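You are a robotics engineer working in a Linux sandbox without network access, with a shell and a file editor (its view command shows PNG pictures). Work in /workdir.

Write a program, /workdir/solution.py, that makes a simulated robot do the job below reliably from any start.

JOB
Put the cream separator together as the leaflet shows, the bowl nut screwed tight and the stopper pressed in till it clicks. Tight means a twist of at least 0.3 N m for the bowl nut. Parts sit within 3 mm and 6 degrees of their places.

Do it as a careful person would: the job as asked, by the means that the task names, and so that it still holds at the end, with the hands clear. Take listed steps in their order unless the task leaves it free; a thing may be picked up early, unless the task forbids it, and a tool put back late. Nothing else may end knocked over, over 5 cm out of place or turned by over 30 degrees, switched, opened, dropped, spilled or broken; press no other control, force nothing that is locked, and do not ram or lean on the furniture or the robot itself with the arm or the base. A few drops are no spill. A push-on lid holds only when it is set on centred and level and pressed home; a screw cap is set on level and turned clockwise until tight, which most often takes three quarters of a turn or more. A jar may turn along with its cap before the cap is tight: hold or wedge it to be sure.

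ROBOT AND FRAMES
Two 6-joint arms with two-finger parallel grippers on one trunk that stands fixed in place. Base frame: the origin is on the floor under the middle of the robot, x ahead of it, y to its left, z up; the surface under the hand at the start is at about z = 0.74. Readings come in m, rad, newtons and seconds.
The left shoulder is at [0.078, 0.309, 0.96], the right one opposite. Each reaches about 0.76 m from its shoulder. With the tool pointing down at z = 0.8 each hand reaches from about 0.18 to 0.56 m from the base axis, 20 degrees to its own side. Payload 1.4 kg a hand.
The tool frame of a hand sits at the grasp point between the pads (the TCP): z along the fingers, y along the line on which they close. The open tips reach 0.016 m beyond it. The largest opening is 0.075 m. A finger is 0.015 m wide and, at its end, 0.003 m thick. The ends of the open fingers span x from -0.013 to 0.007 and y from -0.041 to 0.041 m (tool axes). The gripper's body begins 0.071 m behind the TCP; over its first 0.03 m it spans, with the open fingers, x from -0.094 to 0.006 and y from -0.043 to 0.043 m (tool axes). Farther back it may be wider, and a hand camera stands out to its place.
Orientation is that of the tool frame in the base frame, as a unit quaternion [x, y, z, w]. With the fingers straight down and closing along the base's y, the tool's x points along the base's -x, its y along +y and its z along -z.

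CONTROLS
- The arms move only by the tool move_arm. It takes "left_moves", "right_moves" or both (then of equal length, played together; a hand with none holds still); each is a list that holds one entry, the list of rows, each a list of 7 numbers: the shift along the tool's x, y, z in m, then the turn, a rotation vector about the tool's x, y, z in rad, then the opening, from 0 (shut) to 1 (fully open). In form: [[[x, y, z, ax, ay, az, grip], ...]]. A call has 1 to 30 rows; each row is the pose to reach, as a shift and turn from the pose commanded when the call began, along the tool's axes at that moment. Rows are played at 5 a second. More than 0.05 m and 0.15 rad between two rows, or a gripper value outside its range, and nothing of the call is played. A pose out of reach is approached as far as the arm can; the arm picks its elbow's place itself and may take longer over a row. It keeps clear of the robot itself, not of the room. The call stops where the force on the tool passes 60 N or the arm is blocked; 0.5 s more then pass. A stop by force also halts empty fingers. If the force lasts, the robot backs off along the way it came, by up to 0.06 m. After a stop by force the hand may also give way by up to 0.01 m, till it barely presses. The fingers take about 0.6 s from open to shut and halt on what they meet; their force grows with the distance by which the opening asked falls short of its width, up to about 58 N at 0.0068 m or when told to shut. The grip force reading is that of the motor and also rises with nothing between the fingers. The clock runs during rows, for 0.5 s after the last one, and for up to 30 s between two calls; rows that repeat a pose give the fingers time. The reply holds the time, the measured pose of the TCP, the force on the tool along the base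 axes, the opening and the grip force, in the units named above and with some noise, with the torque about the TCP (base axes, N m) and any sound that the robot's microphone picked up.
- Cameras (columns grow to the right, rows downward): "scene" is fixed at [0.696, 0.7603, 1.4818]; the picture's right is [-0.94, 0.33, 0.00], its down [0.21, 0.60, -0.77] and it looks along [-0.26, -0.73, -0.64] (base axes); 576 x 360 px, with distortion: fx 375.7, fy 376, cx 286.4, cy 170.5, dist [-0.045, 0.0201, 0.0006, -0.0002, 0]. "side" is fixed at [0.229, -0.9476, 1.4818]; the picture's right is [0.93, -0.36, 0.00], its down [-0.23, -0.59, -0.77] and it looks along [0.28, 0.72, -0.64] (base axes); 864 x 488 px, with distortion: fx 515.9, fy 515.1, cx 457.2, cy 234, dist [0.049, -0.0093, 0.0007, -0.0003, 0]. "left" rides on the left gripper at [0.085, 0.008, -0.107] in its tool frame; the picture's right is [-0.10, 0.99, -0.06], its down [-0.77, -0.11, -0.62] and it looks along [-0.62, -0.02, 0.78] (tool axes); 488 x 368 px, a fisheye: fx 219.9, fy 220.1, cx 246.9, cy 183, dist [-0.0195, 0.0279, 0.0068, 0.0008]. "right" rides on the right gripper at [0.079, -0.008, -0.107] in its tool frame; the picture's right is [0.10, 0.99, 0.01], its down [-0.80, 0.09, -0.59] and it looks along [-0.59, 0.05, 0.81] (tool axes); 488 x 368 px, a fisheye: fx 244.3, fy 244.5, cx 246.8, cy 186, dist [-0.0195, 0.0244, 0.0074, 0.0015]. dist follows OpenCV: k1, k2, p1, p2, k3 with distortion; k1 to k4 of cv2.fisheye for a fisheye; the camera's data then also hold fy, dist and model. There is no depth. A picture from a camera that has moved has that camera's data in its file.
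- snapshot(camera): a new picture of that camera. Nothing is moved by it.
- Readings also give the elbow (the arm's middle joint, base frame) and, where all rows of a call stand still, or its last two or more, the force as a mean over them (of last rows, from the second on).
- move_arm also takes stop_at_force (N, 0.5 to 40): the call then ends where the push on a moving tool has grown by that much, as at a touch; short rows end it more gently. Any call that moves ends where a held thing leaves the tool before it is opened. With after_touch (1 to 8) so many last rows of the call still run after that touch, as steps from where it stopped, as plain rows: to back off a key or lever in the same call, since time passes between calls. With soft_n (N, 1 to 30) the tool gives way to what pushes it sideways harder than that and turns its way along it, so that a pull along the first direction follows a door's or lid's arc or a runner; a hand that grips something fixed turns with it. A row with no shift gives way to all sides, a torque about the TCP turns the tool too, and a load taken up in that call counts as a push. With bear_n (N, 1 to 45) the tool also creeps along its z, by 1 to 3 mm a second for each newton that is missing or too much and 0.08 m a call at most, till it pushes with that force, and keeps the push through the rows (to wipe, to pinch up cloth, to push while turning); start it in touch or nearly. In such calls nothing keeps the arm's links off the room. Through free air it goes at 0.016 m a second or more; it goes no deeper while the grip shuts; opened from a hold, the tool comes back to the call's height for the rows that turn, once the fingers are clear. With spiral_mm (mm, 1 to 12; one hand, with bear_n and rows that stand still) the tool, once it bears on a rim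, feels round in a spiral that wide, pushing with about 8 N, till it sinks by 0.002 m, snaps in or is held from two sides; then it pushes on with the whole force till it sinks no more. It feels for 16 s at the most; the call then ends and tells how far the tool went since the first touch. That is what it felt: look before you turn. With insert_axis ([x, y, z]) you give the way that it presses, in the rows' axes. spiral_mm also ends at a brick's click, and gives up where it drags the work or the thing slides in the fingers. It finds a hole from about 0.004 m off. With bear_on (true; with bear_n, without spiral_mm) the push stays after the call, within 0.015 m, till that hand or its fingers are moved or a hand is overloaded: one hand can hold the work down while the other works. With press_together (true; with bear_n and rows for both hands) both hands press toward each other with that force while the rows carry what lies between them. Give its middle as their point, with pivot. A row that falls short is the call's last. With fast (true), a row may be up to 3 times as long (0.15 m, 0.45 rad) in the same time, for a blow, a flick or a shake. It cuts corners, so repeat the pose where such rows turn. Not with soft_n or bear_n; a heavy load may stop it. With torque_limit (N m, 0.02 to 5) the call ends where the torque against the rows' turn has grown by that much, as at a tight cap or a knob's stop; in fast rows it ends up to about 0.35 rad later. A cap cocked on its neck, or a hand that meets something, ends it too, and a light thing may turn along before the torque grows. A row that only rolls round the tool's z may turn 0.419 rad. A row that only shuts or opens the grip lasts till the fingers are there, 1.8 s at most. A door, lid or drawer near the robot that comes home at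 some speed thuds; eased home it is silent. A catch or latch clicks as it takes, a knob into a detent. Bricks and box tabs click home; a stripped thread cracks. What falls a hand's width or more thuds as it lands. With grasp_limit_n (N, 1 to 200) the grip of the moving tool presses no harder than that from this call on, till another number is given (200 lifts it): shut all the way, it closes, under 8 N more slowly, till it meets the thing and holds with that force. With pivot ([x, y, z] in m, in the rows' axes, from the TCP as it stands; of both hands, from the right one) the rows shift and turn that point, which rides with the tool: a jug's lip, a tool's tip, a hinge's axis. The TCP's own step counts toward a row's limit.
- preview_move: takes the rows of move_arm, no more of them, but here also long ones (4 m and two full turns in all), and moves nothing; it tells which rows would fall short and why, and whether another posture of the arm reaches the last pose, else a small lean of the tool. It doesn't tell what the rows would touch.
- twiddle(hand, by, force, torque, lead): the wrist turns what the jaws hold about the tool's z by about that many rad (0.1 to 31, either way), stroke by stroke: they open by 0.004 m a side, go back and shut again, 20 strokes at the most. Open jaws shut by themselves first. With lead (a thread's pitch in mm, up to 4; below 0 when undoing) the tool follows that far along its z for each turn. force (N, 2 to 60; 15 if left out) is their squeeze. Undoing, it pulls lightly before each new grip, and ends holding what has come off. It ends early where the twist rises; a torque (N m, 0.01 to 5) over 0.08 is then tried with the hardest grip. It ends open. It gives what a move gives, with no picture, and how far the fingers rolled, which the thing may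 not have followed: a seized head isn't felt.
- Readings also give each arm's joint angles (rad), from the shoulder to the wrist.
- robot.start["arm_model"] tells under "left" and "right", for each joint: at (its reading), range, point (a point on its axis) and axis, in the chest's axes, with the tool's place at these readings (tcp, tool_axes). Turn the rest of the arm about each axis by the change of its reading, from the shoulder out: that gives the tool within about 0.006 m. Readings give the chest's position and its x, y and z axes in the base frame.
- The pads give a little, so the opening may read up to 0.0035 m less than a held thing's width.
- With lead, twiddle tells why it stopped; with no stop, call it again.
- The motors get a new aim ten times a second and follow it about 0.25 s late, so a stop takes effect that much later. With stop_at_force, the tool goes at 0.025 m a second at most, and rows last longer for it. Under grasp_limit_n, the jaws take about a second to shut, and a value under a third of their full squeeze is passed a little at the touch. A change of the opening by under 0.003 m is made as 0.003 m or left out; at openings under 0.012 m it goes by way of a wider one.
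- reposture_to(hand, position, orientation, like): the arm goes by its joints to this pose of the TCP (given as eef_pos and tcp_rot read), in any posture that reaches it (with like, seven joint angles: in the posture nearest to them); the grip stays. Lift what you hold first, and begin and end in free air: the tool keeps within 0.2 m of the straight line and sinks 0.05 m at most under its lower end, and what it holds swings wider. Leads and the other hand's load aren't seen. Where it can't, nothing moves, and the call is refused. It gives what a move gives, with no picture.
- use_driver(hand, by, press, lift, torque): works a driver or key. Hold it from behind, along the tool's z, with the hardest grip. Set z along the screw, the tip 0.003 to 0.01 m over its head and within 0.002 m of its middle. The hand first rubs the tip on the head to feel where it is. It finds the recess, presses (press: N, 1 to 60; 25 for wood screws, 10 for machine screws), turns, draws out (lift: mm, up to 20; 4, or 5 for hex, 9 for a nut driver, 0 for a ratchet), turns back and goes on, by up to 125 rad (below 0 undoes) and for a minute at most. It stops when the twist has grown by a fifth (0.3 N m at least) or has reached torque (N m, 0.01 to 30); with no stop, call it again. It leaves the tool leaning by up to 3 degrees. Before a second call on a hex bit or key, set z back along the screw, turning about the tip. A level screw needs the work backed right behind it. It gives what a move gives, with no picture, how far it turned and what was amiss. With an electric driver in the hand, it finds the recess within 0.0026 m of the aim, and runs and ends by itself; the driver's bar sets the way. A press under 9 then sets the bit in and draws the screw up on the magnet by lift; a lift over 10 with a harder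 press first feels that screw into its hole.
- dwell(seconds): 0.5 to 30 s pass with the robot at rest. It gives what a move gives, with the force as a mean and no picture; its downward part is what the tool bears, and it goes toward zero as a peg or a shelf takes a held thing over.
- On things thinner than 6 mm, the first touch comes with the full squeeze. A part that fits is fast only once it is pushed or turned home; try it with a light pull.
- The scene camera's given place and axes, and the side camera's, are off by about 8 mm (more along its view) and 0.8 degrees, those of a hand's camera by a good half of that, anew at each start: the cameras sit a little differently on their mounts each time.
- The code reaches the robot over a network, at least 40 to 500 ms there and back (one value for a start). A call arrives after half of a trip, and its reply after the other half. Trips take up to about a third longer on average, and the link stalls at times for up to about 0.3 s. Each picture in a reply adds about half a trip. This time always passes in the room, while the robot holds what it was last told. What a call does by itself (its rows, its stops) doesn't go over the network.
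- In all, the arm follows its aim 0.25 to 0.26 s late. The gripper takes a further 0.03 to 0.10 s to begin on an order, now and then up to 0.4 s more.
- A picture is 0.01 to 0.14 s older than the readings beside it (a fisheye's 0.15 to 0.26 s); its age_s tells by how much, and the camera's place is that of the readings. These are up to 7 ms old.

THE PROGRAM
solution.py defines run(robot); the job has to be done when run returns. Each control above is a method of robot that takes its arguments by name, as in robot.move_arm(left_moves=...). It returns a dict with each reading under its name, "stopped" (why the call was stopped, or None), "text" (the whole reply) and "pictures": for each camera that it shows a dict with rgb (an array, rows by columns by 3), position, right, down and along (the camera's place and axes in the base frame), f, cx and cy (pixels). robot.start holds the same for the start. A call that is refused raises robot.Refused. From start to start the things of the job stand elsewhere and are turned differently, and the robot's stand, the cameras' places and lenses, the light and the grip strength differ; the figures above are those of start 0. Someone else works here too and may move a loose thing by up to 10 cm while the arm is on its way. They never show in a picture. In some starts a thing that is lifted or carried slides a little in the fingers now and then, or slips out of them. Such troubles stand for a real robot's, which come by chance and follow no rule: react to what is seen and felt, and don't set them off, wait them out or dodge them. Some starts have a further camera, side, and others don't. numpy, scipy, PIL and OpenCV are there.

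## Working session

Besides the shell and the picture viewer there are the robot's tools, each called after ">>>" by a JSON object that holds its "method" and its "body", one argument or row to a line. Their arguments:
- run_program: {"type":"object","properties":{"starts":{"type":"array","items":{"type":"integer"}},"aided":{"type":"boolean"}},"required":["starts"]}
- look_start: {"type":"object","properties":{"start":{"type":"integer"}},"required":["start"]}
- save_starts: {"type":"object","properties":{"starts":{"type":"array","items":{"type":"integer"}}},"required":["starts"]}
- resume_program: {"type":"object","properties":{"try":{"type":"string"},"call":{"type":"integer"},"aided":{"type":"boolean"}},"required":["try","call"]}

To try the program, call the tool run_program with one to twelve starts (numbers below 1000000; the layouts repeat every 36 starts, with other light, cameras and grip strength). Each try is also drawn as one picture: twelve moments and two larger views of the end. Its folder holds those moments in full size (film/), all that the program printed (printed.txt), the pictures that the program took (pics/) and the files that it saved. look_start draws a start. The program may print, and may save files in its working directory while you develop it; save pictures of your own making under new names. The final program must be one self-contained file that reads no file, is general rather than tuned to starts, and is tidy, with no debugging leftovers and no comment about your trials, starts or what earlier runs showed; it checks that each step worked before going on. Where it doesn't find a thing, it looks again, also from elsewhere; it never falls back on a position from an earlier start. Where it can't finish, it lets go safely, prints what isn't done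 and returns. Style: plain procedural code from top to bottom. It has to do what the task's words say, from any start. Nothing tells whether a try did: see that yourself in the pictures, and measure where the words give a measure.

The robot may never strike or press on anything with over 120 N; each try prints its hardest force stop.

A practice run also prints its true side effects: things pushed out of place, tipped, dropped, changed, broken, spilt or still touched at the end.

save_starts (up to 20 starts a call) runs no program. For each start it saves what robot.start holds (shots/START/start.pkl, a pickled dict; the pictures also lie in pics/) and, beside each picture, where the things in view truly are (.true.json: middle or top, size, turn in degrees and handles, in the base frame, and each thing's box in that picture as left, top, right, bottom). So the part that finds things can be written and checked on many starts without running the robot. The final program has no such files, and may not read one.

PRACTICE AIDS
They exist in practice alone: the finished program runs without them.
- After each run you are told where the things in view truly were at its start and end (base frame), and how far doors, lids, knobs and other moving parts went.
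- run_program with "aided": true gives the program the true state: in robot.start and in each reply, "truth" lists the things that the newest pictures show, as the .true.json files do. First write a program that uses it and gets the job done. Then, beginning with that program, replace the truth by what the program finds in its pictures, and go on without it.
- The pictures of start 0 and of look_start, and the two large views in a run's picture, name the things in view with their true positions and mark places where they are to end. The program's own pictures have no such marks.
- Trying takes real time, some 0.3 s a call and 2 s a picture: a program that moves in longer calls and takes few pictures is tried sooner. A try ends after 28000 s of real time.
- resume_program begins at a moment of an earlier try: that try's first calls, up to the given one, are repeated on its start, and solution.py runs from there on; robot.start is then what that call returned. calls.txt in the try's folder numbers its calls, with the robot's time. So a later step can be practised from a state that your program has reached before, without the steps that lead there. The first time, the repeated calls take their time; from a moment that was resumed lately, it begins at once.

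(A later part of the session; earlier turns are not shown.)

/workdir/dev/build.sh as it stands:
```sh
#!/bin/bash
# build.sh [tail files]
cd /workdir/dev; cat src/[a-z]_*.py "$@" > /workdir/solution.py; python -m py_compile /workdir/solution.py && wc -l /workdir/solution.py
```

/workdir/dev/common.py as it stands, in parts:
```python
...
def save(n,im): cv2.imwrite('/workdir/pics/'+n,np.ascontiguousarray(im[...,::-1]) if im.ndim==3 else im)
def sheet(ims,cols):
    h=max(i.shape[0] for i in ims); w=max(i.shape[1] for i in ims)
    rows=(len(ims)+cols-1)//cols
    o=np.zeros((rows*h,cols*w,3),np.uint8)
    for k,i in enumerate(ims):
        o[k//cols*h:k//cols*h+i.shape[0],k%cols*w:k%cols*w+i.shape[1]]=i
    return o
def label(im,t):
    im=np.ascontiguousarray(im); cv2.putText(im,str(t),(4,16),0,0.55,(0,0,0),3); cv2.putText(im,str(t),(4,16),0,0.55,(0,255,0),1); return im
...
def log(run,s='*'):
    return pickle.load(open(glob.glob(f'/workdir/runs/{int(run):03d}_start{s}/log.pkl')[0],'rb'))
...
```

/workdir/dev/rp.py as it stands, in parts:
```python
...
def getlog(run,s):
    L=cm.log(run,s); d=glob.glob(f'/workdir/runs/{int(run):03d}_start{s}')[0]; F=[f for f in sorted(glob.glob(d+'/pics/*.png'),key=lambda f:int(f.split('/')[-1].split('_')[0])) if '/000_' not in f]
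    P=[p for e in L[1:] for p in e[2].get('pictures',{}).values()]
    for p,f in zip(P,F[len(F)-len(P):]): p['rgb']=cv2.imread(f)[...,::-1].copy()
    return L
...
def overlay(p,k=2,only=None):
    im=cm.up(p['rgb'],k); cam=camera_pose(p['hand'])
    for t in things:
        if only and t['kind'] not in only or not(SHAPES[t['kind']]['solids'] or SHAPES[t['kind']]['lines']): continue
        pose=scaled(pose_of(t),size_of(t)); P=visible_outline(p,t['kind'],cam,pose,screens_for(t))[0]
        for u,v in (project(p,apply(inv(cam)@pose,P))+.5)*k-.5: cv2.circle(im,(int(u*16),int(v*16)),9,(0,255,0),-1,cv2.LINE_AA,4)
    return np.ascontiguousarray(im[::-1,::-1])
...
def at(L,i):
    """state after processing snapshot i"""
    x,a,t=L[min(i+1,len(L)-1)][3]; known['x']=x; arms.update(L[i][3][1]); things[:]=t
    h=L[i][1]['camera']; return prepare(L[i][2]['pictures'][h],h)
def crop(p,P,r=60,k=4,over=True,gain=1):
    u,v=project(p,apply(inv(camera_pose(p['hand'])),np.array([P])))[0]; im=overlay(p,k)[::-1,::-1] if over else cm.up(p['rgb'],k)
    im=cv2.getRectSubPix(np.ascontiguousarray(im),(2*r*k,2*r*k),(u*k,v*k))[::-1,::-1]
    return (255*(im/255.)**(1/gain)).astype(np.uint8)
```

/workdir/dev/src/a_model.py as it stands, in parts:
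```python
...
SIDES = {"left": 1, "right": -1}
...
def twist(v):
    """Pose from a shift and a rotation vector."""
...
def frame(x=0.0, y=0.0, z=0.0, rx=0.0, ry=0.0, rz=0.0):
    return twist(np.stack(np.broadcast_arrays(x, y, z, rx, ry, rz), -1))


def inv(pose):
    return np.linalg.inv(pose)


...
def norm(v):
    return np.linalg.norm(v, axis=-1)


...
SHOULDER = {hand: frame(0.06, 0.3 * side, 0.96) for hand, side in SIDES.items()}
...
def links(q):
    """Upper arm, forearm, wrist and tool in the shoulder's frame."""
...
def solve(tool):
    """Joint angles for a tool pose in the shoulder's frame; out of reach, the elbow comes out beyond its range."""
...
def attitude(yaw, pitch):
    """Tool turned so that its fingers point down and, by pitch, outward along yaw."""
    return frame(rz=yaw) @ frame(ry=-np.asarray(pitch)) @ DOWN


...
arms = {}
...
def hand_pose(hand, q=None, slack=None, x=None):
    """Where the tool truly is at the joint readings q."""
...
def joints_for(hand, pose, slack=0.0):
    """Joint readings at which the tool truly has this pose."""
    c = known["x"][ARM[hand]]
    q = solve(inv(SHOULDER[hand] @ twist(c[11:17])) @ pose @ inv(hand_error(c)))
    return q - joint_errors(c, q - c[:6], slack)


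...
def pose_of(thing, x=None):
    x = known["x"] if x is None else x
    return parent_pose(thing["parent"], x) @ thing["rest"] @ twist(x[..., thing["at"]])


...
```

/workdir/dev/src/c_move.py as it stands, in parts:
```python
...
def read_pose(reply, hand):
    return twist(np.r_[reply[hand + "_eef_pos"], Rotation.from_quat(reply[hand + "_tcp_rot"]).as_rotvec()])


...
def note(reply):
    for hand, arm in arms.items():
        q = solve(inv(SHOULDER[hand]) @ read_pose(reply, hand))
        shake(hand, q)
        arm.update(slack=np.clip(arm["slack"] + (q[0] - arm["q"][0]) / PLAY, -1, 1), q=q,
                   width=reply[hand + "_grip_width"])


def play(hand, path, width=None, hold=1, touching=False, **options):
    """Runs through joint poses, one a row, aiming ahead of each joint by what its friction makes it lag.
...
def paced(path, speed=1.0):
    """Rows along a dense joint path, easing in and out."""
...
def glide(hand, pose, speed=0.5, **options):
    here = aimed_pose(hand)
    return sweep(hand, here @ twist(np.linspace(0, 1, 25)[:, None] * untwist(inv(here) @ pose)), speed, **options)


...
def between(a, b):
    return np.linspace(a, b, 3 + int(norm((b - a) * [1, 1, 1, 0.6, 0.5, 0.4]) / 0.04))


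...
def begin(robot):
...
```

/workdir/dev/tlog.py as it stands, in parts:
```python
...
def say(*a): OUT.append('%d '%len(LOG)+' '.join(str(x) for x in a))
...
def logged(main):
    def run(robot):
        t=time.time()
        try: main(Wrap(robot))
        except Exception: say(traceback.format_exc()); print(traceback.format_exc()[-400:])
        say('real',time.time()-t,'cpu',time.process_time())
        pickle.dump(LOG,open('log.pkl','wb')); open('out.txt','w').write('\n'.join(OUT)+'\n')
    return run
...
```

```bash
cd /workdir/dev; cat > v.py <<'E'
# v.py run start kind idx...
exec(open('rp.py').read())
L=getlog(sys.argv[1],sys.argv[2]); ims=[]
for i in map(int,sys.argv[4:]):
    while L[i][0]!='snapshot': i-=1
    p=at(L,i); T=[t for t in things if t['kind']==sys.argv[3]]
    if not T: ims.append(cm.label(overlay(p,1),i)); continue
    t=max(T,key=lambda t:(t['parent'] in SIDES,t['parent']=='base')); P=pose_of(t)[:3,3]
    ims+=[cm.label(crop(p,P,50,3,False),i),crop(p,P,50,3)]
cm.save('a.png',cm.sheet(ims,6 if T else 3))
E
python v.py 12 3 nut 7 60 88 93 102 114 118 119; grep -E '^(9[0-9]|11[0-9]|120) +look' ../runs/012_start3/out.txt; python - <<'E'
import common as cm
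L=cm.log(12,3)
for i in list(range(88,100))+[115,116,117]:
    r=L[i][2]
    if L[i][0]=='move_arm': print(i,r['left_eef_pos'],r['left_grip_width'],r['left_finger_force'],L[i][1]['left_moves'][0][-1],r['left_contact_force'])
E
```

```text
90   look left [('hood', 0.25), ('spindle', 0.59), ('nut', 0.73)]
94   look left [('hood', 0.22), ('spindle', 0.76), ('nut', 0.59)]
111   look left [('hood', 0.26), ('spindle', 0.59), ('nut', 0.13)]
115   look left [('hood', 0.23), ('spindle', 0.6), ('nut', 0.16)]
119   look left [('hood', 0.18), ('spindle', 0.2), ('nut', 0.22)]
120   look right [('hood', 0.1), ('spindle', 0.1), ('nut', 0.1)]
88 [0.423, -0.0062, 0.9467] 0.0285 58.4 [0.000386, 0.000904, 0.000355, 0.209546, 0.00222, 0.489016, 0.0] [6.4, -4.9, 5.6]
90 [0.4227, -0.0062, 0.947] 0.0285 58.4 [-0.004092, 0.000355, -0.011377, -0.015602, -0.015766, -0.005587, 0.0] [1.7, -1.4, 2.0]
91 [0.4227, -0.0061, 0.9484] 0.0445 0.0 [-0.0, -0.0, -0.0, -0.0, 0.0, 0.0, 0.5933333333333334] [-1.6, 0.5, -1.0]
92 [0.4181, -0.0117, 0.9461] 0.0445 0.1 [-0.005297, -0.00316, 0.006341, -0.863929, 0.012848, -1.94924, 0.5933333333333334] [-1.9, 1.9, -0.7]
94 [0.4202, -0.0112, 0.947] 0.0445 0.0 [-0.003433, 0.001359, -0.000314, 0.00344, 0.018188, -0.007403, 0.5933333333333334] [3.1, -2.7, 1.4]
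95 [0.42, -0.0104, 0.9465] 0.0445 0.1 [-0.000524, 0.000763, -0.000729, -0.00599, -0.002559, -0.008981, 0.5933333333333334] [-0.8, 0.1, -0.8]
96 [0.4184, -0.0119, 0.9499] 0.0445 0.1 [0.00143, -0.002144, -0.005246, 0.00988, -0.004334, 0.009648, 0.5933333333333334] [-6.0, 7.6, -3.2]
97 [0.4181, -0.0117, 0.9492] 0.0 44.6 [0.0, -0.0, 0.0, -0.0, 0.0, -0.0, 0.0] [1.8, -1.6, 1.4]
98 [0.4181, -0.012, 0.9423] 0.0 44.5 [0.005146, 0.000896, 0.010808, 5.6e-05, -0.000501, -0.005054, 0.0] [0.2, -0.1, 2.8]
99 [0.4192, -0.01, 0.9423] 0.0 44.2 [-0.002424, 0.001889, 0.000956, 0.01253, 0.002431, 0.028619, 0.0] [0.5, -0.3, 1.1]
115 [0.4181, -0.011, 0.943] 0.0 44.2 [-4.9e-05, -0.003236, -0.0035, 0.002058, -0.010835, -0.005309, 0.0] [-3.4, 4.3, -2.8]
116 [0.4173, -0.0099, 0.9441] 0.0091 0.1 [0.0, 0.0, -0.0, 0.0, 0.0, 0.0, 0.7274521334766884] [1.9, -2.9, 1.9]
117 [0.4153, -0.0063, 0.9583] 0.0091 0.1 [-0.011893, 0.001211, -0.02413, -7.5e-05, 0.004841, -0.009007, 0.7274521334766884] [-3.2, 3.8, -3.4]
```

View /workdir/pics/a.png

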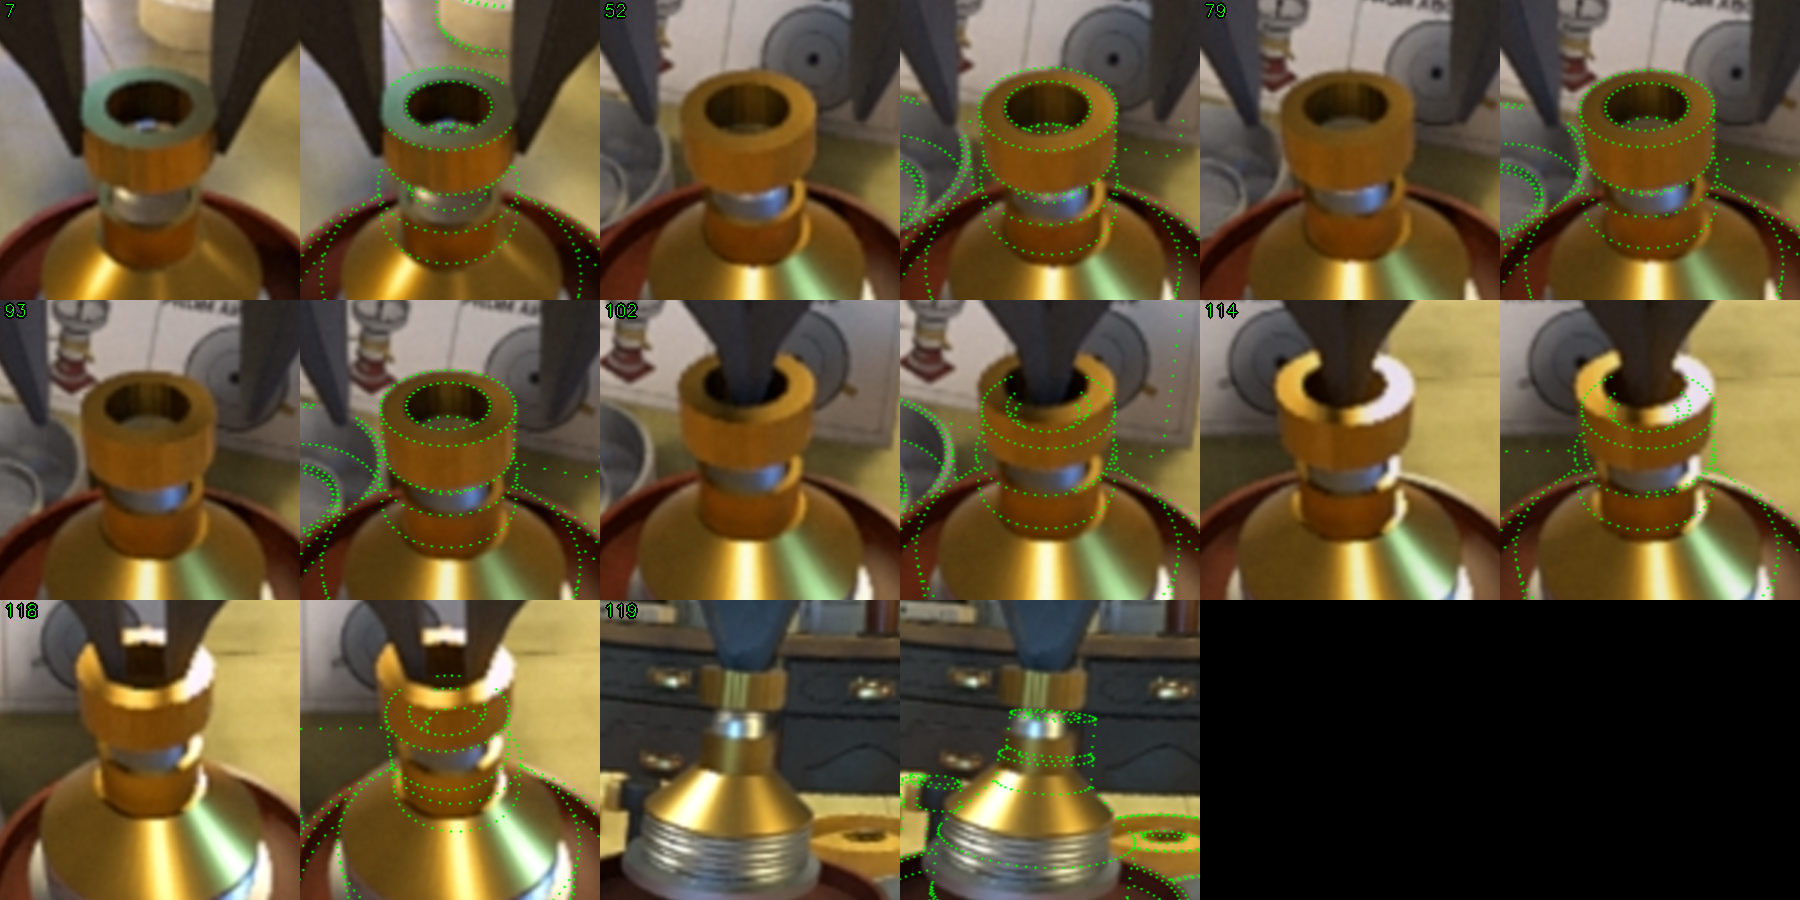

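```bash
cd /workdir/dev; cat > x10.py <<'E'
def main(robot):
    begin(robot); rng=np.random.default_rng(int(robot.start['left_eef_pos'][0]*1e4))
    for h,Q in (('left',[(-.72,.70,1.0,1.16,.2,.73),(-.7,.3,1.5,.9,0,0)]),('right',[(-1.3,.6,1.2,.7,0,0),(-1.3,1.0,.96,.51,-.07,-.2)])):
        for q in Q:
            play(h,paced(between(arms[h]['q'],np.array(q)))); T=hand_pose(h,np.array(q))
            for k in range(14):
                G=frame(*rng.normal(size=3)*.002)@T; glide(h,G); o=[(hand_pose(h)[:3,3]-G[:3,3])*1e3]
                for j in range(3 if k<5 else 1):
                    r=robot.dwell(seconds=.5); note(r); o+=[(hand_pose(h)[:3,3]-G[:3,3])*1e3]
                arms[h]['aim']=arms[h]['q']
                if k<5: say(*o,r[h+'_contact_force'])
            say('')
run=logged(main)
E
./build.sh tlog.py x10.py
```

```text
1383 /workdir/solution.py
```

>>> {"method": "run_program", "body": {
  "starts": [3,4,5],
  "aided": true
}}

```text
start 3: the program ran to its end; ended at 178 s after 156 calls; force stops 0; side effects: none; picture: runs/013_start3/film.png
truly, at the start (base frame, m): bowl spindle middle [0.357, -0.136, 0.783], turned 57.0 degrees; cone disc middle [0.302, 0.41, 0.784], turned -96.0 degrees; cone disc middle [0.293, 0.327, 0.784], turned -96.0 degrees; cone disc middle [0.285, 0.244, 0.784], turned -96.0 degrees; cone disc middle [0.276, 0.16, 0.784], turned -96.0 degrees; cone disc middle [0.39, 0.401, 0.784], turned -96.0 degrees; cone disc middle [0.381, 0.318, 0.784], turned -96.0 degrees; brass top disc middle [0.372, 0.234, 0.79], turned -96.0 degrees; bowl hood middle [0.385, -0.218, 0.775], turned 140.0 degrees; white milk spout middle [0.237, -0.363, 0.773], turned -70.0 degrees; yellow cream spout middle [0.559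, 0.357, 0.763], turned 38.0 degrees; float chamber middle [0.537, 0.12, 0.772], turned 63.0 degrees; blue float middle [0.554, 0.004, 0.76], turned -130.0 degrees; milk hopper middle [0.563, -0.259, 0.79], turned -175.0 degrees; bowl nut middle [0.234, -0.158, 0.754], turned 88.0 degrees; black stopper middle [0.363, 0.151, 0.816], turned -96.0 degrees
truly, at the end (base frame, m): bowl spindle middle [0.357, -0.136, 0.783], turned 57.0 degrees; cone disc middle [0.302, 0.41, 0.784], turned -96.0 degrees; cone disc middle [0.293, 0.327, 0.784], turned -96.0 degrees; cone disc middle [0.285, 0.244, 0.784], turned -96.0 degrees; cone disc middle [0.276, 0.16, 0.784], turned -96.0 degrees; cone disc middle [0.39, 0.401, 0.784], turned -96.0 degrees; cone disc middle [0.381, 0.318, 0.784], turned -96.0 degrees; brass top disc middle [0.372, 0.234, 0.79], turned -96.0 degrees; bowl hood middle [0.385, -0.218, 0.775], turned 140.0 degrees; white milk spout middle [0.237, -0.363, 0.773], turned -70.0 degrees; yellow cream spout middle [0.559, 0.357, 0.763], turned 38.0 degrees; float chamber middle [0.537, 0.12, 0.772], turned 63.0 degrees; blue float middle [0.554, 0.004, 0.76], turned -130.0 degrees; milk hopper middle [0.563, -0.259, 0.79], turned -175.0 degrees; bowl nut middle [0.234, -0.158, 0.754], turned 88.0 degrees; black stopper middle [0.363, 0.151, 0.816], turned -96.0 degrees

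start 4: the program ran to its end; ended at 196 s after 157 calls; force stops 0; side effects: none; picture: runs/013_start4/film.png
truly, at the start (base frame, m): bowl spindle middle [0.335, -0.114, 0.776], turned 152.0 degrees; cone disc middle [0.357, 0.402, 0.777], turned -92.0 degrees; cone disc middle [0.355, 0.325, 0.777], turned -92.0 degrees; cone disc middle [0.353, 0.248, 0.777], turned -92.0 degrees; cone disc middle [0.35, 0.171, 0.777], turned -92.0 degrees; cone disc middle [0.438, 0.4, 0.777], turned -92.0 degrees; cone disc middle [0.436, 0.323, 0.777], turned -92.0 degrees; brass top disc middle [0.433, 0.246, 0.783], turned -92.0 degrees; bowl hood middle [0.615, -0.039, 0.769], turned -93.0 degrees; white milk spout middle [0.397, -0.428, 0.767], turned -111.0 degrees; yellow cream spout middle [0.57, 0.374, 0.758], turned -50.0 degrees; float chamber middle [0.611, 0.149, 0.766], turned -23.0 degrees; blue float middle [0.33, -0.039, 0.755], turned 115.0 degrees; milk hopper middle [0.666, -0.26, 0.782], turned 126.0 degrees; bowl nut middle [0.326, 0.081, 0.749], turned -17.0 degrees; black stopper middle [0.431, 0.169, 0.806], turned -92.0 degrees
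truly, at the end (base frame, m): bowl spindle middle [0.335, -0.114, 0.776], turned 152.0 degrees; cone disc middle [0.357, 0.402, 0.777], turned -92.0 degrees; cone disc middle [0.355, 0.325, 0.777], turned -92.0 degrees; cone disc middle [0.353, 0.248, 0.777], turned -92.0 degrees; cone disc middle [0.35, 0.171, 0.777], turned -92.0 degrees; cone disc middle [0.438, 0.4, 0.777], turned -92.0 degrees; cone disc middle [0.436, 0.323, 0.777], turned -92.0 degrees; brass top disc middle [0.433, 0.246, 0.783], turned -92.0 degrees; bowl hood middle [0.615, -0.039, 0.769], turned -93.0 degrees; white milk spout middle [0.397, -0.428, 0.767], turned -111.0 degrees; yellow cream spout middle [0.57, 0.374, 0.758], turned -50.0 degrees; float chamber middle [0.611, 0.149, 0.766], turned -23.0 degrees; blue float middle [0.33, -0.039, 0.755], turned 115.0 degrees; milk hopper middle [0.666, -0.26, 0.782], turned 126.0 degrees; bowl nut middle [0.326, 0.081, 0.749], turned -17.0 degrees; black stopper middle [0.431, 0.169, 0.806], turned -92.0 degrees

start 5: the program ran to its end; ended at 230 s after 157 calls; force stops 0; side effects: none; picture: runs/013_start5/film.png
truly, at the start (base frame, m): bowl spindle middle [0.337, -0.026, 0.775], turned 91.0 degrees; cone disc middle [0.313, 0.341, 0.775], turned -94.0 degrees; cone disc middle [0.308, 0.262, 0.775], turned -94.0 degrees; cone disc middle [0.302, 0.182, 0.775], turned -94.0 degrees; cone disc middle [0.297, 0.103, 0.775], turned -94.0 degrees; cone disc middle [0.397, 0.336, 0.775], turned -94.0 degrees; cone disc middle [0.391, 0.256, 0.775], turned -94.0 degrees; brass top disc middle [0.386, 0.177, 0.782], turned -94.0 degrees; bowl hood middle [0.438, -0.19, 0.767], turned 35.0 degrees;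 white milk spout middle [0.546, 0.351, 0.765], turned -57.0 degrees; yellow cream spout middle [0.268, -0.391, 0.756], turned 123.0 degrees; float chamber middle [0.538, 0.102, 0.764], turned 40.0 degrees; blue float middle [0.597, -0.136, 0.753], turned -97.0 degrees; milk hopper middle [0.532, -0.451, 0.781], turned -156.0 degrees; bowl nut middle [0.243, -0.186, 0.747], turned 112.0 degrees; black stopper middle [0.38, 0.097, 0.806], turned -94.0 degrees
truly, at the end (base frame, m): bowl spindle middle [0.337, -0.026, 0.775], turned 91.0 degrees; cone disc middle [0.313, 0.341, 0.775], turned -94.0 degrees; cone disc middle [0.308, 0.262, 0.775], turned -94.0 degrees; cone disc middle [0.302, 0.182, 0.775], turned -94.0 degrees; cone disc middle [0.297, 0.103, 0.775], turned -94.0 degrees; cone disc middle [0.397, 0.336, 0.775], turned -94.0 degrees; cone disc middle [0.391, 0.256, 0.775], turned -94.0 degrees; brass top disc middle [0.386, 0.177, 0.782], turned -94.0 degrees; bowl hood middle [0.438, -0.19, 0.767], turned 35.0 degrees; white milk spout middle [0.546, 0.351, 0.765], turned -57.0 degrees; yellow cream spout middle [0.268, -0.391, 0.756], turned 123.0 degrees; float chamber middle [0.538, 0.102, 0.764], turned 40.0 degrees; blue float middle [0.597, -0.136, 0.753], turned -97.0 degrees; milk hopper middle [0.532, -0.451, 0.781], turned -156.0 degrees; bowl nut middle [0.243, -0.186, 0.747], turned 112.0 degrees; black stopper middle [0.38, 0.097, 0.806], turned -94.0 degrees
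```

```bash
cd /workdir; cat runs/013_start3/out.txt | cut -c1-260;  head -12 runs/013_start4/out.txt | cut -c1-260
```

```text
6 [ 0.  -0.7  0.4] [ 0.  -0.7  0.3] [ 0.  -0.7  0.3] [ 0.  -0.7  0.3] [1.5, -1.3, 1.3]
10 [-1.8  0.6 -2.6] [-1.8  0.6 -2.6] [-1.8  0.6 -2.6] [-1.8  0.6 -2.6] [-0.8, 0.8, -0.5]
14 [ 1.  -0.3  1.1] [ 0.8 -0.2  1. ] [ 0.8 -0.2  1. ] [ 0.8 -0.2  1. ] [0.8, -0.7, -0.1]
18 [-0.4  0.2  0. ] [-0.4  0.2  0.1] [-0.4  0.2  0.1] [-0.4  0.2  0.1] [-1.7, 0.9, -0.8]
22 [-0.2 -0.  -0.3] [-0.2 -0.  -0.3] [-0.2 -0.  -0.3] [-0.2 -0.  -0.3] [1.1, -2.2, 0.6]
40 
45 [ 0.  -0.1 -1.1] [ 0.  -0.1 -1.1] [ 0.  -0.1 -1.1] [ 0.  -0.1 -1.1] [2.8, -0.9, 0.3]
49 [ 0.2 -0.4  1.1] [ 0.2 -0.4  1.1] [ 0.2 -0.4  1.1] [ 0.2 -0.4  1.1] [0.9, -2.0, -0.4]
53 [-0.9  0.7  0.9] [-0.9  0.7  0.9] [-0.9  0.7  0.9] [-0.9  0.7  0.9] [-0.6, 1.3, -1.1]
57 [ 0.2 -0.7  0.2] [ 0.2 -0.7  0.2] [ 0.2 -0.7  0.2] [ 0.2 -0.7  0.2] [-0.8, -0.1, -0.1]
61 [ 0.   0.4 -2.7] [ 0.   0.5 -2.6] [ 0.   0.5 -2.6] [ 0.   0.5 -2.6] [-0.3, -0.5, 0.0]
79 
84 [ 0.   0.9 -4.3] [ 0.   0.9 -4.3] [ 0.   0.9 -4.3] [ 0.   0.9 -4.3] [0.2, -2.1, 0.4]
88 [1.9 0.9 0.7] [1.9 0.9 0.7] [1.9 0.9 0.7] [1.9 0.9 0.7] [0.7, 0.8, -0.7]
92 [-1.  -1.   0.6] [-1.  -1.   0.6] [-1.  -1.   0.6] [-1.  -1.   0.6] [-0.1, 0.4, 0.1]
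96 [-0.3  0.3  2.2] [-0.3  0.3  2.2] [-0.3  0.3  2.2] [-0.3  0.3  2.2] [-0.2, 1.9, -0.3]
100 [-0.5 -0.3 -1.3] [-0.5 -0.3 -1.3] [-0.5 -0.3 -1.3] [-0.5 -0.3 -1.3] [0.5, -2.0, 0.9]
118 
123 [-1.1  0.8 -1.2] [-1.1  0.8 -1.2] [-1.1  0.8 -1.2] [-1.1  0.8 -1.2] [-0.2, 3.6, -0.5]
127 [ 1.7  0.2 -2. ] [ 1.7  0.2 -2. ] [ 1.7  0.2 -2. ] [ 1.7  0.2 -2. ] [-0.4, -1.9, 0.1]
131 [-0.8  1.2 -3.6] [-0.8  1.3 -4. ] [-0.8  1.3 -4. ] [-0.8  1.3 -4. ] [0.1, -1.4, -0.8]
135 [-0.1 -1.4  3.1] [ 0.2 -1.2  2.8] [ 0.2 -1.2  2.8] [ 0.2 -1.2  2.8] [-0.6, 0.8, 0.0]
139 [-1.  -0.3  2.8] [-1.  -0.3  2.8] [-1.  -0.3  2.8] [-1.  -0.3  2.8] [-0.7, 1.5, -0.7]
157 
157 real 89.50312447547913 cpu 1.084025821
7 [-1.6  0.3 -1. ] [-1.5  0.2 -1. ] [-1.5  0.2 -1. ] [-1.5  0.2 -1. ] [-1.9, 2.1, -0.7]
11 [ 0.3 -0.1 -0.7] [ 0.3 -0.1 -1. ] [ 0.3 -0.1 -1. ] [ 0.3 -0.1 -1. ] [2.2, -0.5, 1.5]
15 [ 0.2 -0.9  2. ] [ 0.2 -0.9  2. ] [ 0.2 -0.9  2. ] [ 0.2 -0.9  2. ] [-1.9, 3.1, -1.3]
19 [-0.6  1.1 -3.9] [-0.6  1.1 -3.9] [-0.6  1.1 -3.9] [-0.6  1.1 -3.9] [2.3, -1.8, 0.2]
23 [-0.  -0.9  0.1] [-0.  -0.9  0.1] [-0.  -0.9  0.1] [-0.  -0.9  0.1] [1.9, -2.5, 0.6]
41 
46 [-1.7  0.3 -0.9] [-1.7  0.3 -0.9] [-1.7  0.3 -0.9] [-1.7  0.3 -0.9] [-0.1, -0.1, -1.1]
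50 [ 1.3 -0.5  2.9] [ 1.3 -0.5  3. ] [ 1.3 -0.5  3. ] [ 1.3 -0.5  3. ] [-0.9, 0.9, -0.9]
54 [ 0.2  0.  -1.7] [ 0.2  0.  -1.7] [ 0.2  0.  -1.7] [ 0.2  0.  -1.7] [1.3, -1.1, -0.3]
58 [-0.  -0.1  0.8] [-0.1  0.1  0.9] [-0.1  0.1  0.9] [-0.1  0.1  0.9] [-1.2, 2.0, -0.7]
62 [-0.5 -0.2 -0.7] [-0.6 -0.2 -0.7] [-0.6 -0.2 -0.7] [-0.6 -0.2 -0.7] [-0.6, 1.4, -1.3]
80 
```

```bash
cd /workdir/dev; cat > q6.py <<'E'
exec(open('rp.py').read())
np.set_printoptions(precision=1)
D=[]
for s in (3,4,5):
  L=cm.log(13,s); C={h:inv(SHOULDER[h])@read_pose(L[0][2],h) for h in SIDES}; G=[]
  for i,e in enumerate(L):
    if e[0]!='move_arm': continue
    h='left' if 'left_moves' in e[1] else 'right'; r=e[2]; a=e[3][1][h]
    c0=solve(C[h]); C[h]=C[h]@twist(e[1][h+'_moves'][0][-1][:6]); c=solve(C[h]); q=solve(inv(SHOULDER[h])@read_pose(r,h))
    if norm(c-c0)>.12: G.append([]); continue
    G[-1].append([c-c0,q-a['q'],c-q,c0-a['q']])
  for g in G:
    if g: g=np.array(g); g[:,2:]-=g[:,2].mean(0); D+=list(g); print(s,g[:,2].std(0)*1e3)
D=np.array(D)*1e3; ims=[]
for row in range(2):
 for j in range(6):
    im=np.full((300,300,3),255,np.uint8); cv2.line(im,(0,150),(300,150),(200,200,200)); cv2.line(im,(150,0),(150,300),(200,200,200)); cv2.line(im,(0,300),(300,0),(200,200,200))
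    for d in D:
        x,y=(d[0,j],d[1,j]) if row==0 else (d[3,j]+d[0,j],d[2,j])
        cv2.circle(im,(int(150+x*7),int(150-y*7)),2,(0,0,255),-1)
    ims.append(im)
cm.save('a.png',cm.sheet(ims,6))
E
python q6.py
```

```text
3 [3.3 6.4 7.5 4.8 4.7 2.8]
3 [2.7 5.6 5.4 4.5 2.5 2.5]
3 [2.6 6.  5.9 5.4 3.6 3. ]
3 [2.8 6.9 5.7 5.9 4.1 2.6]
4 [2.5 7.7 7.5 5.5 3.1 3.2]
4 [2.7 4.2 3.5 3.2 3.  2.6]
4 [2.8 5.1 7.2 5.6 3.6 3.3]
4 [3.2 8.  6.9 5.9 4.2 1.6]
5 [1.  0.6 3.9 2.3 0.1 0.1]
5 [ 2.7  8.3 19.1  8.8  3.4  1.7]
5 [0. 0. 0. 0. 0. 0.]
5 [0. 0. 0. 0. 0. 0.]
5 [3.1 7.  8.7 6.2 4.1 3.1]
5 [2.7 6.8 5.8 5.7 3.4 3.5]
5 [2.8 7.6 7.8 5.4 3.1 3.5]
```

View /workdir/pics/a.png

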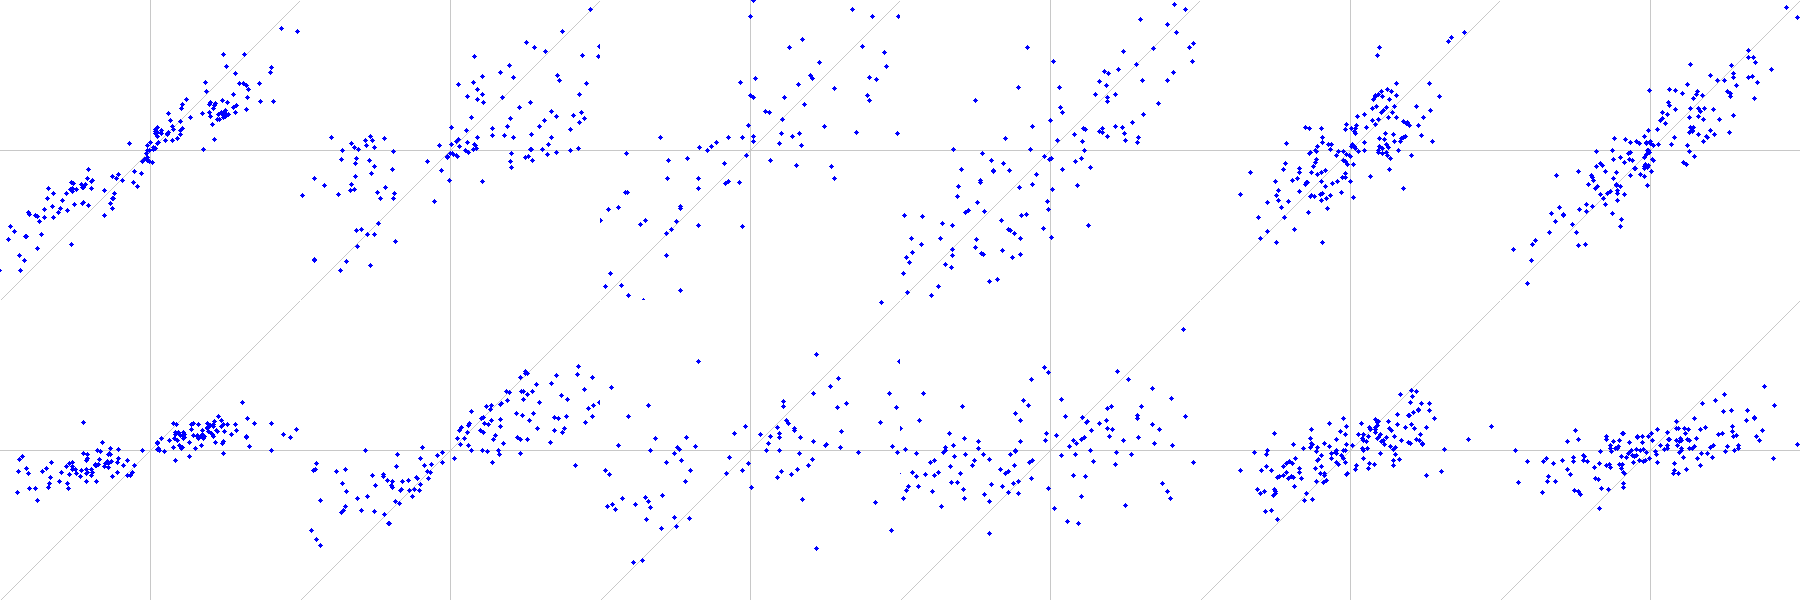

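```bash
cd /workdir/dev; cat > x10.py <<'E'
def main(robot):
    begin(robot); rng=np.random.default_rng(1)
    for h,q in (('left',(-.72,.70,1.0,1.16,.2,.73)),('right',(-1.0,.5,1.3,.7,0,0))):
        play(h,paced(between(arms[h]['q'],np.array(q))))
        def mv(rows,**k):
            r=robot.move_arm(**{h+'_moves':[[[*map(float,x),0,0,0,1] for x in rows]]},**k); return np.array(r[h+'_eef_pos'])*1e3
        for name,f in (('zero1',lambda d:[0*d]),('zero4',lambda d:[0*d]*4),('tiny',lambda d:[d*.05,0*d]),('fast',lambda d:[d,d,0*d]),('fast hold',lambda d:[d,d]+[0*d]*4),('slow',lambda d:[d*a for a in (.5,1,.8,.6,.4,.25,.12,.05,0)]),('dither',lambda d:[d*a for a in (1,-.9,.75,-.6,.45,-.3,.2,-.1,0)])):
            P=np.array([mv(f(rng.normal(size=3)*.003)) for k in range(12)]); say(name,P.mean(0),P.std(0).round(2).tolist())
run=logged(main)
E
./build.sh tlog.py x10.py
```

```text
1379 /workdir/solution.py
```

>>> {"method": "run_program", "body": {
  "starts": [4],
  "aided": true
}}

```text
start 4: the program ran to its end; ended at 263 s after 170 calls; force stops 0; side effects: none; picture: runs/014_start4/film.png
truly, at the start (base frame, m): bowl spindle middle [0.335, -0.114, 0.776], turned 152.0 degrees; cone disc middle [0.357, 0.402, 0.777], turned -92.0 degrees; cone disc middle [0.355, 0.325, 0.777], turned -92.0 degrees; cone disc middle [0.353, 0.248, 0.777], turned -92.0 degrees; cone disc middle [0.35, 0.171, 0.777], turned -92.0 degrees; cone disc middle [0.438, 0.4, 0.777], turned -92.0 degrees; cone disc middle [0.436, 0.323, 0.777], turned -92.0 degrees; brass top disc middle [0.433, 0.246, 0.783], turned -92.0 degrees; bowl hood middle [0.615, -0.039, 0.769], turned -93.0 degrees; white milk spout middle [0.397, -0.428, 0.767], turned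 -111.0 degrees; yellow cream spout middle [0.57, 0.374, 0.758], turned -50.0 degrees; float chamber middle [0.611, 0.149, 0.766], turned -23.0 degrees; blue float middle [0.33, -0.039, 0.755], turned 115.0 degrees; milk hopper middle [0.666, -0.26, 0.782], turned 126.0 degrees; bowl nut middle [0.326, 0.081, 0.749], turned -17.0 degrees; black stopper middle [0.431, 0.169, 0.806], turned -92.0 degrees
truly, at the end (base frame, m): bowl spindle middle [0.335, -0.114, 0.776], turned 152.0 degrees; cone disc middle [0.357, 0.402, 0.777], turned -92.0 degrees; cone disc middle [0.355, 0.325, 0.777], turned -92.0 degrees; cone disc middle [0.353, 0.248, 0.777], turned -92.0 degrees; cone disc middle [0.35, 0.171, 0.777], turned -92.0 degrees; cone disc middle [0.438, 0.4, 0.777], turned -92.0 degrees; cone disc middle [0.436, 0.323, 0.777], turned -92.0 degrees; brass top disc middle [0.433, 0.246, 0.783], turned -92.0 degrees; bowl hood middle [0.615, -0.039, 0.769], turned -93.0 degrees; white milk spout middle [0.397, -0.428, 0.767], turned -111.0 degrees; yellow cream spout middle [0.57, 0.374, 0.758], turned -50.0 degrees; float chamber middle [0.611, 0.149, 0.766], turned -23.0 degrees; blue float middle [0.33, -0.039, 0.755], turned 115.0 degrees; milk hopper middle [0.666, -0.26, 0.782], turned 126.0 degrees; bowl nut middle [0.326, 0.081, 0.749], turned -17.0 degrees; black stopper middle [0.431, 0.169, 0.806], turned -92.0 degrees
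```

```bash
cd /workdir; cat runs/014_start4/out.txt | cut -c1-260
```

```text
14 zero1 [422.3 -11.  949.6] [0.0, 0.0, 0.0]
26 zero4 [422.3 -11.  949.6] [0.0, 0.0, 0.0]
38 tiny [422.  -11.2 949.5] [0.1, 0.11, 0.05]
50 fast [420.1 -13.4 948. ] [0.61, 0.24, 1.1]
62 fast hold [419.5 -13.8 948.5] [0.41, 0.4, 1.47]
74 slow [419.3 -13.8 948.1] [0.39, 0.34, 0.79]
86 dither [418.9 -13.8 947.1] [0.31, 0.24, 0.91]
99 zero1 [ 333.3 -726.7  975.9] [0.0, 0.0, 0.0]
111 zero4 [ 333.3 -726.7  975.9] [0.0, 0.0, 0.0]
123 tiny [ 333.2 -726.7  976. ] [0.0, 0.05, 0.0]
135 fast [ 333.3 -727.4  975.2] [0.49, 0.68, 1.91]
147 fast hold [ 332.7 -727.8  975.2] [0.71, 0.39, 1.82]
159 slow [ 333.  -727.8  975.1] [0.46, 0.55, 1.42]
171 dither [ 332.6 -728.3  975. ] [0.31, 0.24, 0.54]
171 real 136.15390849113464 cpu 0.719564609
```

```bash
cd /workdir/dev; cat > x10.py <<'E'
def jac(q):
    T=links(np.vstack([q,q+1e-6*np.eye(6)]))[-1]@frame(z=.016)
    return np.c_[(T[1:,:3,3]-T[0,:3,3]),Rotation.from_matrix(T[1:,:3,:3]@T[0,:3,:3].T).as_rotvec()].T/1e-6
def main(robot):
    begin(robot); h='right'; K=np.array([80,80,80,30,20,20.])
    def rep(n,r):
        q=arms[h]['q']; F=np.array(r.get(h+'_mean force',r[h+'_contact_force'])); d=arms[h]['aim']-q
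        say(n,(hand_pose(h)[:3,3]-P0)*1e3,F,r[h+'_torque'],'d',d*1e3,'K',-(jac(q)[:3].T@F)/(d+1e-9),r['stopped'],[l for l in r['text'].split('\n') if not l.startswith(('left','right','chest','clock'))])
    for yaw,pitch in((0,.8),(.9,.7)):
        T=frame(.49,-.22,.80)@attitude(yaw,pitch); play(h,paced(between(arms[h]['aim'],joints_for(h,frame(z=.1)@T))),0); glide(h,T); glide(h,frame(z=-.055)@T,.1,touching=True); P0=hand_pose(h)[:3,3]; q0=arms[h]['q']
        for F in (4,8,14,20,28,36,44,20,0):
            r=play(h,np.linspace(arms[h]['aim'],q0+jac(q0)[2]*-F/K,6)[1:],hold=3,touching=True,grasp_limit_n=200); rep(F,r)
            if r['stopped'] or r[h+'_contact_force'][2]>48: break
        play(h,paced(between(arms[h]['aim'],q0))); glide(h,T); glide(h,T); glide(h,frame(z=-.055)@T,.1,touching=True); P0=hand_pose(h)[:3,3]
        ax=(read_pose(r,h)[:3,:3].T@[0,0,-1]).tolist()
        for F in (15,40):
            r=robot.move_arm(right_moves=[[[0,0,0,0,0,0,0]]*30],bear_n=F,insert_axis=ax); note(r); rep('bear',r)
        r=robot.dwell(seconds=1); note(r); rep('after',r)
        for i in range(3): r=glide(h,T,grasp_limit_n=200); rep('up',r)
run=logged(main)
E
./build.sh tlog.py x10.py
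```

```text
1390 /workdir/solution.py
```

>>> {"method": "run_program", "body": {
  "starts": [4],
  "aided": true
}}

```text
start 4: the program ran to its end; ended at 113 s after 42 calls; force stops 0; side effects: none; picture: runs/015_start4/film.png
truly, at the start (base frame, m): bowl spindle middle [0.335, -0.114, 0.776], turned 152.0 degrees; cone disc middle [0.357, 0.402, 0.777], turned -92.0 degrees; cone disc middle [0.355, 0.325, 0.777], turned -92.0 degrees; cone disc middle [0.353, 0.248, 0.777], turned -92.0 degrees; cone disc middle [0.35, 0.171, 0.777], turned -92.0 degrees; cone disc middle [0.438, 0.4, 0.777], turned -92.0 degrees; cone disc middle [0.436, 0.323, 0.777], turned -92.0 degrees; brass top disc middle [0.433, 0.246, 0.783], turned -92.0 degrees; bowl hood middle [0.615, -0.039, 0.769], turned -93.0 degrees; white milk spout middle [0.397, -0.428, 0.767], turned -111.0 degrees; yellow cream spout middle [0.57, 0.374, 0.758], turned -50.0 degrees; float chamber middle [0.611, 0.149, 0.766], turned -23.0 degrees; blue float middle [0.33, -0.039, 0.755], turned 115.0 degrees; milk hopper middle [0.666, -0.26, 0.782], turned 126.0 degrees; bowl nut middle [0.326, 0.081, 0.749], turned -17.0 degrees; black stopper middle [0.431, 0.169, 0.806], turned -92.0 degrees
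truly, at the end (base frame, m): bowl spindle middle [0.335, -0.114, 0.776], turned 152.0 degrees; cone disc middle [0.357, 0.402, 0.777], turned -92.0 degrees; cone disc middle [0.355, 0.325, 0.777], turned -92.0 degrees; cone disc middle [0.353, 0.248, 0.777], turned -92.0 degrees; cone disc middle [0.35, 0.171, 0.777], turned -92.0 degrees; cone disc middle [0.438, 0.4, 0.777], turned -92.0 degrees; cone disc middle [0.436, 0.323, 0.777], turned -92.0 degrees; brass top disc middle [0.433, 0.246, 0.783], turned -92.0 degrees; bowl hood middle [0.615, -0.039, 0.769], turned -93.0 degrees; white milk spout middle [0.396, -0.428, 0.767], turned -112.0 degrees; yellow cream spout middle [0.57, 0.374, 0.758], turned -50.0 degrees; float chamber middle [0.611, 0.149, 0.766], turned -23.0 degrees; blue float middle [0.33, -0.039, 0.755], turned 115.0 degrees; milk hopper middle [0.666, -0.26, 0.782], turned 126.0 degrees; bowl nut middle [0.326, 0.081, 0.749], turned -17.0 degrees; black stopper middle [0.431, 0.169, 0.806], turned -92.0 degrees
```

```bash
cd /workdir; cat runs/015_start4/out.txt | tr -s ' ' | cut -c1-400
```

```text
5 4 [-0.7 0.3 0. ] [-1.1 -0.3 3.8] [0.04, -0.1, 0.0] d [-1.9 21.1 1.4 43.2 7.1 5.7] K [-22.2 66.2 397. 8.3 12.9 -2.2] None []
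6 8 [-1.5 0.1 -0.9] [-4.9 -0.5 11.6] [-0.01, -0.12, -0.03] d [-0.5 39.5 5. 84. 9.1 -0.2] K [359.8 98.2 206.1 9.5 18.3 119.3] None []
7 14 [-2.4 -0.9 -1.8] [-7.7 -0.9 17.1] [0.08, -0.12, 0.01] d [ -2.4 67.9 12.5 141. 20.8 2.1] K [ 89.6 82.3 103.4 8. 13.5 -20.1] None []
8 20 [-4.3 -1.3 -3.9] [-10.8 -1.4 24. ] [0.05, -0.2, -0.05] d [ -5.2 95.2 25.8 182.3 31.8 -2. ] K [43.3 81.8 66.1 8.6 14.2 37.7] None []
9 28 [-7.4 -2.5 -9.1] [-11.1 -1.1 30.1] [0.0, -0.25, -0.02] d [ -5.2 122.9 38.9 253.3 41.6 -1.2] K [70.4 82.4 76.8 9.8 12.4 53.3] None []
10 36 [ -9.1 -2.9 -10.8] [-14. -1.8 37.9] [0.06, -0.38, -0.02] d [ -7.6 155.3 41.7 350.8 53.8 -3.9] K [38.5 81.6 85.9 9.5 13.8 26. ] None []
11 44 [-12.1 -3.8 -13.3] [-17. -1.9 45.2] [-0.01, -0.45, 0.0] d [-10.7 187.8 47.4 435.4 69.5 -4.2] K [45.1 79.2 82.9 9.3 12.6 27.8] None []
12 20 [-4.1 -1.3 -4. ] [-12.1 -1. 23.2] [0.06, -0.23, -0.02] d [-10. 91.7 22.1 196.3 46.6 -2.3] K [53.4 78.1 43.5 6.3 8. 28.6] None []
13 0 [0.7 1.8 0.6] [-1.7 0.1 -0.2] [-0.01, -0.07, -0.06] d [-2.6 -2. -6.3 20.9 6.6 0.6] K [ 75.9 214.1 116.8 -17.1 -10.4 9.6] None []
18 bear [ 0.1 -0.7 -0.7] [-13.1 -1.8 18.3] [0.07, 0.07, 0.01] d [ -0.5 33. -13.2 -12.5 6.6 -1.2] K [535.3 149.9 53.5 -0.3 45.5 68.6] None []
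19 bear [-1.8 -0.9 -6.6] [-31.2 -3.1 41.1] [0.13, 0.03, 0.0] d [-12.5 11.6 -25. 27. 35.3 -6.4] K [ 90.3 909.5 102.6 -8.1 19.1 29.5] None []
20 after [-1.8 -0.9 -6.6] [-32.4 -3.2 42.3] [0.13, 0.06, -0.01] d [-12.5 11.6 -25. 27. 35.3 -6.4] K [ 94.1 932. 110.1 -10.3 19.6 30.5] None []
21 up [ 0.2 2.1 14.4] [-0.7 -0.5 -0.8] [-0.04, -0.07, -0.05] d [0. 0. 0. 0. 0. 0.] K [ 1.6e+08 -5.0e+08 -5.7e+08 -2.9e+08 5.9e+07 -2.2e+07] None []
22 up [ 0.5 0. 44.8] [-0.9 0. -0.6] [-0.01, -0.01, -0.04] d [0. 0. 0. 0. 0. 0.] K [-7.1e+07 -4.1e+08 -5.4e+08 -2.7e+08 -3.2e+07 -1.8e+04] None []
23 up [ 2.1 0.4 46.2] [ 0.4 -0.3 -0.9] [-0.03, 0.01, 0.04] d [0. 0. 0. 0. 0. 0.] K [ 1.6e+08 -3.3e+08 -1.5e+08 -6.7e+07 5.0e+07 -1.3e+07] None []
27 4 [-0.5 0.1 0.2] [-0.3 0.1 4.6] [-0.26, 0.19, -0.02] d [ -0.6 22.4 12.4 9.4 -10.2 -0.1] K [ 83.6 83.3 85.3 37.9 26.6 -108.2] None []
28 8 [-0.8 0. -0.4] [-0.1 -1.1 12.3] [-0.53, 0.41, 0.06] d [ -1.4 43. 22.9 24.9 -18.4 1. ] K [-336.9 119.2 134.1 43.4 26.6 -25.2] None []
29 14 [-1.5 -0.3 -1.2] [-2.9 -0.6 17.8] [-0.63, 0.35, -0.03] d [ 0.1 74.3 38.5 46.2 -34.1 -2.8] K [290.3 91.9 85.3 20.2 28.7 -30.1] None []
30 20 [-2.2 -0.9 -2.2] [-2.5 -0.9 25.4] [-1.09, 0.73, 0.05] d [ -1.6 106. 51.4 72.5 -46.2 -1.8] K [-100.6 95. 104.6 23.9 28.4 -32.2] None []
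31 28 [-7.8 -1.2 -8.4] [-3.5 -0.9 32.7] [-1.17, 0.63, 0.17] d [ 0.3 137.7 69. 96.1 -69.2 -4.8] K [281.9 92.2 94.6 21.1 25.4 -22.3] None []
32 36 [ -9.6 -2.2 -10. ] [-5.9 -0.9 41.6] [-1.51, 0.8, 0.14] d [ -1.1 179.9 87.4 124.1 -85.6 -6.7] K [ 99.2 87.5 86.9 17.8 26.8 -28.1] None []
33 44 [-10.9 -2.9 -11. ] [-7.7 -1. 50.5] [-1.91, 1.05, 0.2] d [ -1.6 223.6 102.8 159.8 -104.5 -8.2] K [151.9 84.5 86.8 16.2 26.8 -29.6] None []
38 bear [ 0.2 0.7 -0.5] [-8.9 -2.4 17.1] [-0.82, 0.53, 0.12] d [ -0.5 27.8 3.2 -29.2 -1.3 -5.1] K [-511.3 188.6 176.6 17.6 682.7 -47.5] None []
39 bear [-1.8 1.3 -6.1] [-18.1 -6.2 38.7] [-1.84, 1.34, 0.39] d [ 7.6 2.2 31. -62.7 -19.4 10.5] K [ 143. 5577.7 58.4 16.6 99.2 49.2] None []
40 after [-1.8 1.3 -6.1] [-17.9 -6.9 41. ] [-1.8, 1.32, 0.37] d [ 7.6 2.2 31. -62.7 -19.4 10.5] K [ 183.5 6033.4 78.4 13.1 99.9 47.3] None []
41 up [ 1.2 -1.1 0.9] [0.7 0.7 3. ] [-0.26, 0.27, -0.05] d [0. 0. 0. 0. 0. 0.] K [-2.5e+08 1.4e+09 1.1e+09 4.4e+08 -2.6e+08 -3.8e+06] None []
42 up [-1.7 0.5 41.2] [ 1. 0.3 -0.9] [0.02, -0.02, -0.01] d [0. 0. 0. 0. 0. 0.] K [-4.1e+07 -2.0e+08 1.5e+08 1.5e+08 3.9e+07 -2.6e+07] None []
43 up [-0.8 0.4 44.7] [-0.2 0.2 -1.4] [0.01, -0.01, 0.01] d [0. 0. 0. 0. 0. 0.] K [-1.0e+08 -6.2e+08 -4.7e+08 -1.7e+08 3.3e+07 1.3e+07] None []
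43 real 76.53131055831909 cpu 0.744181089
```

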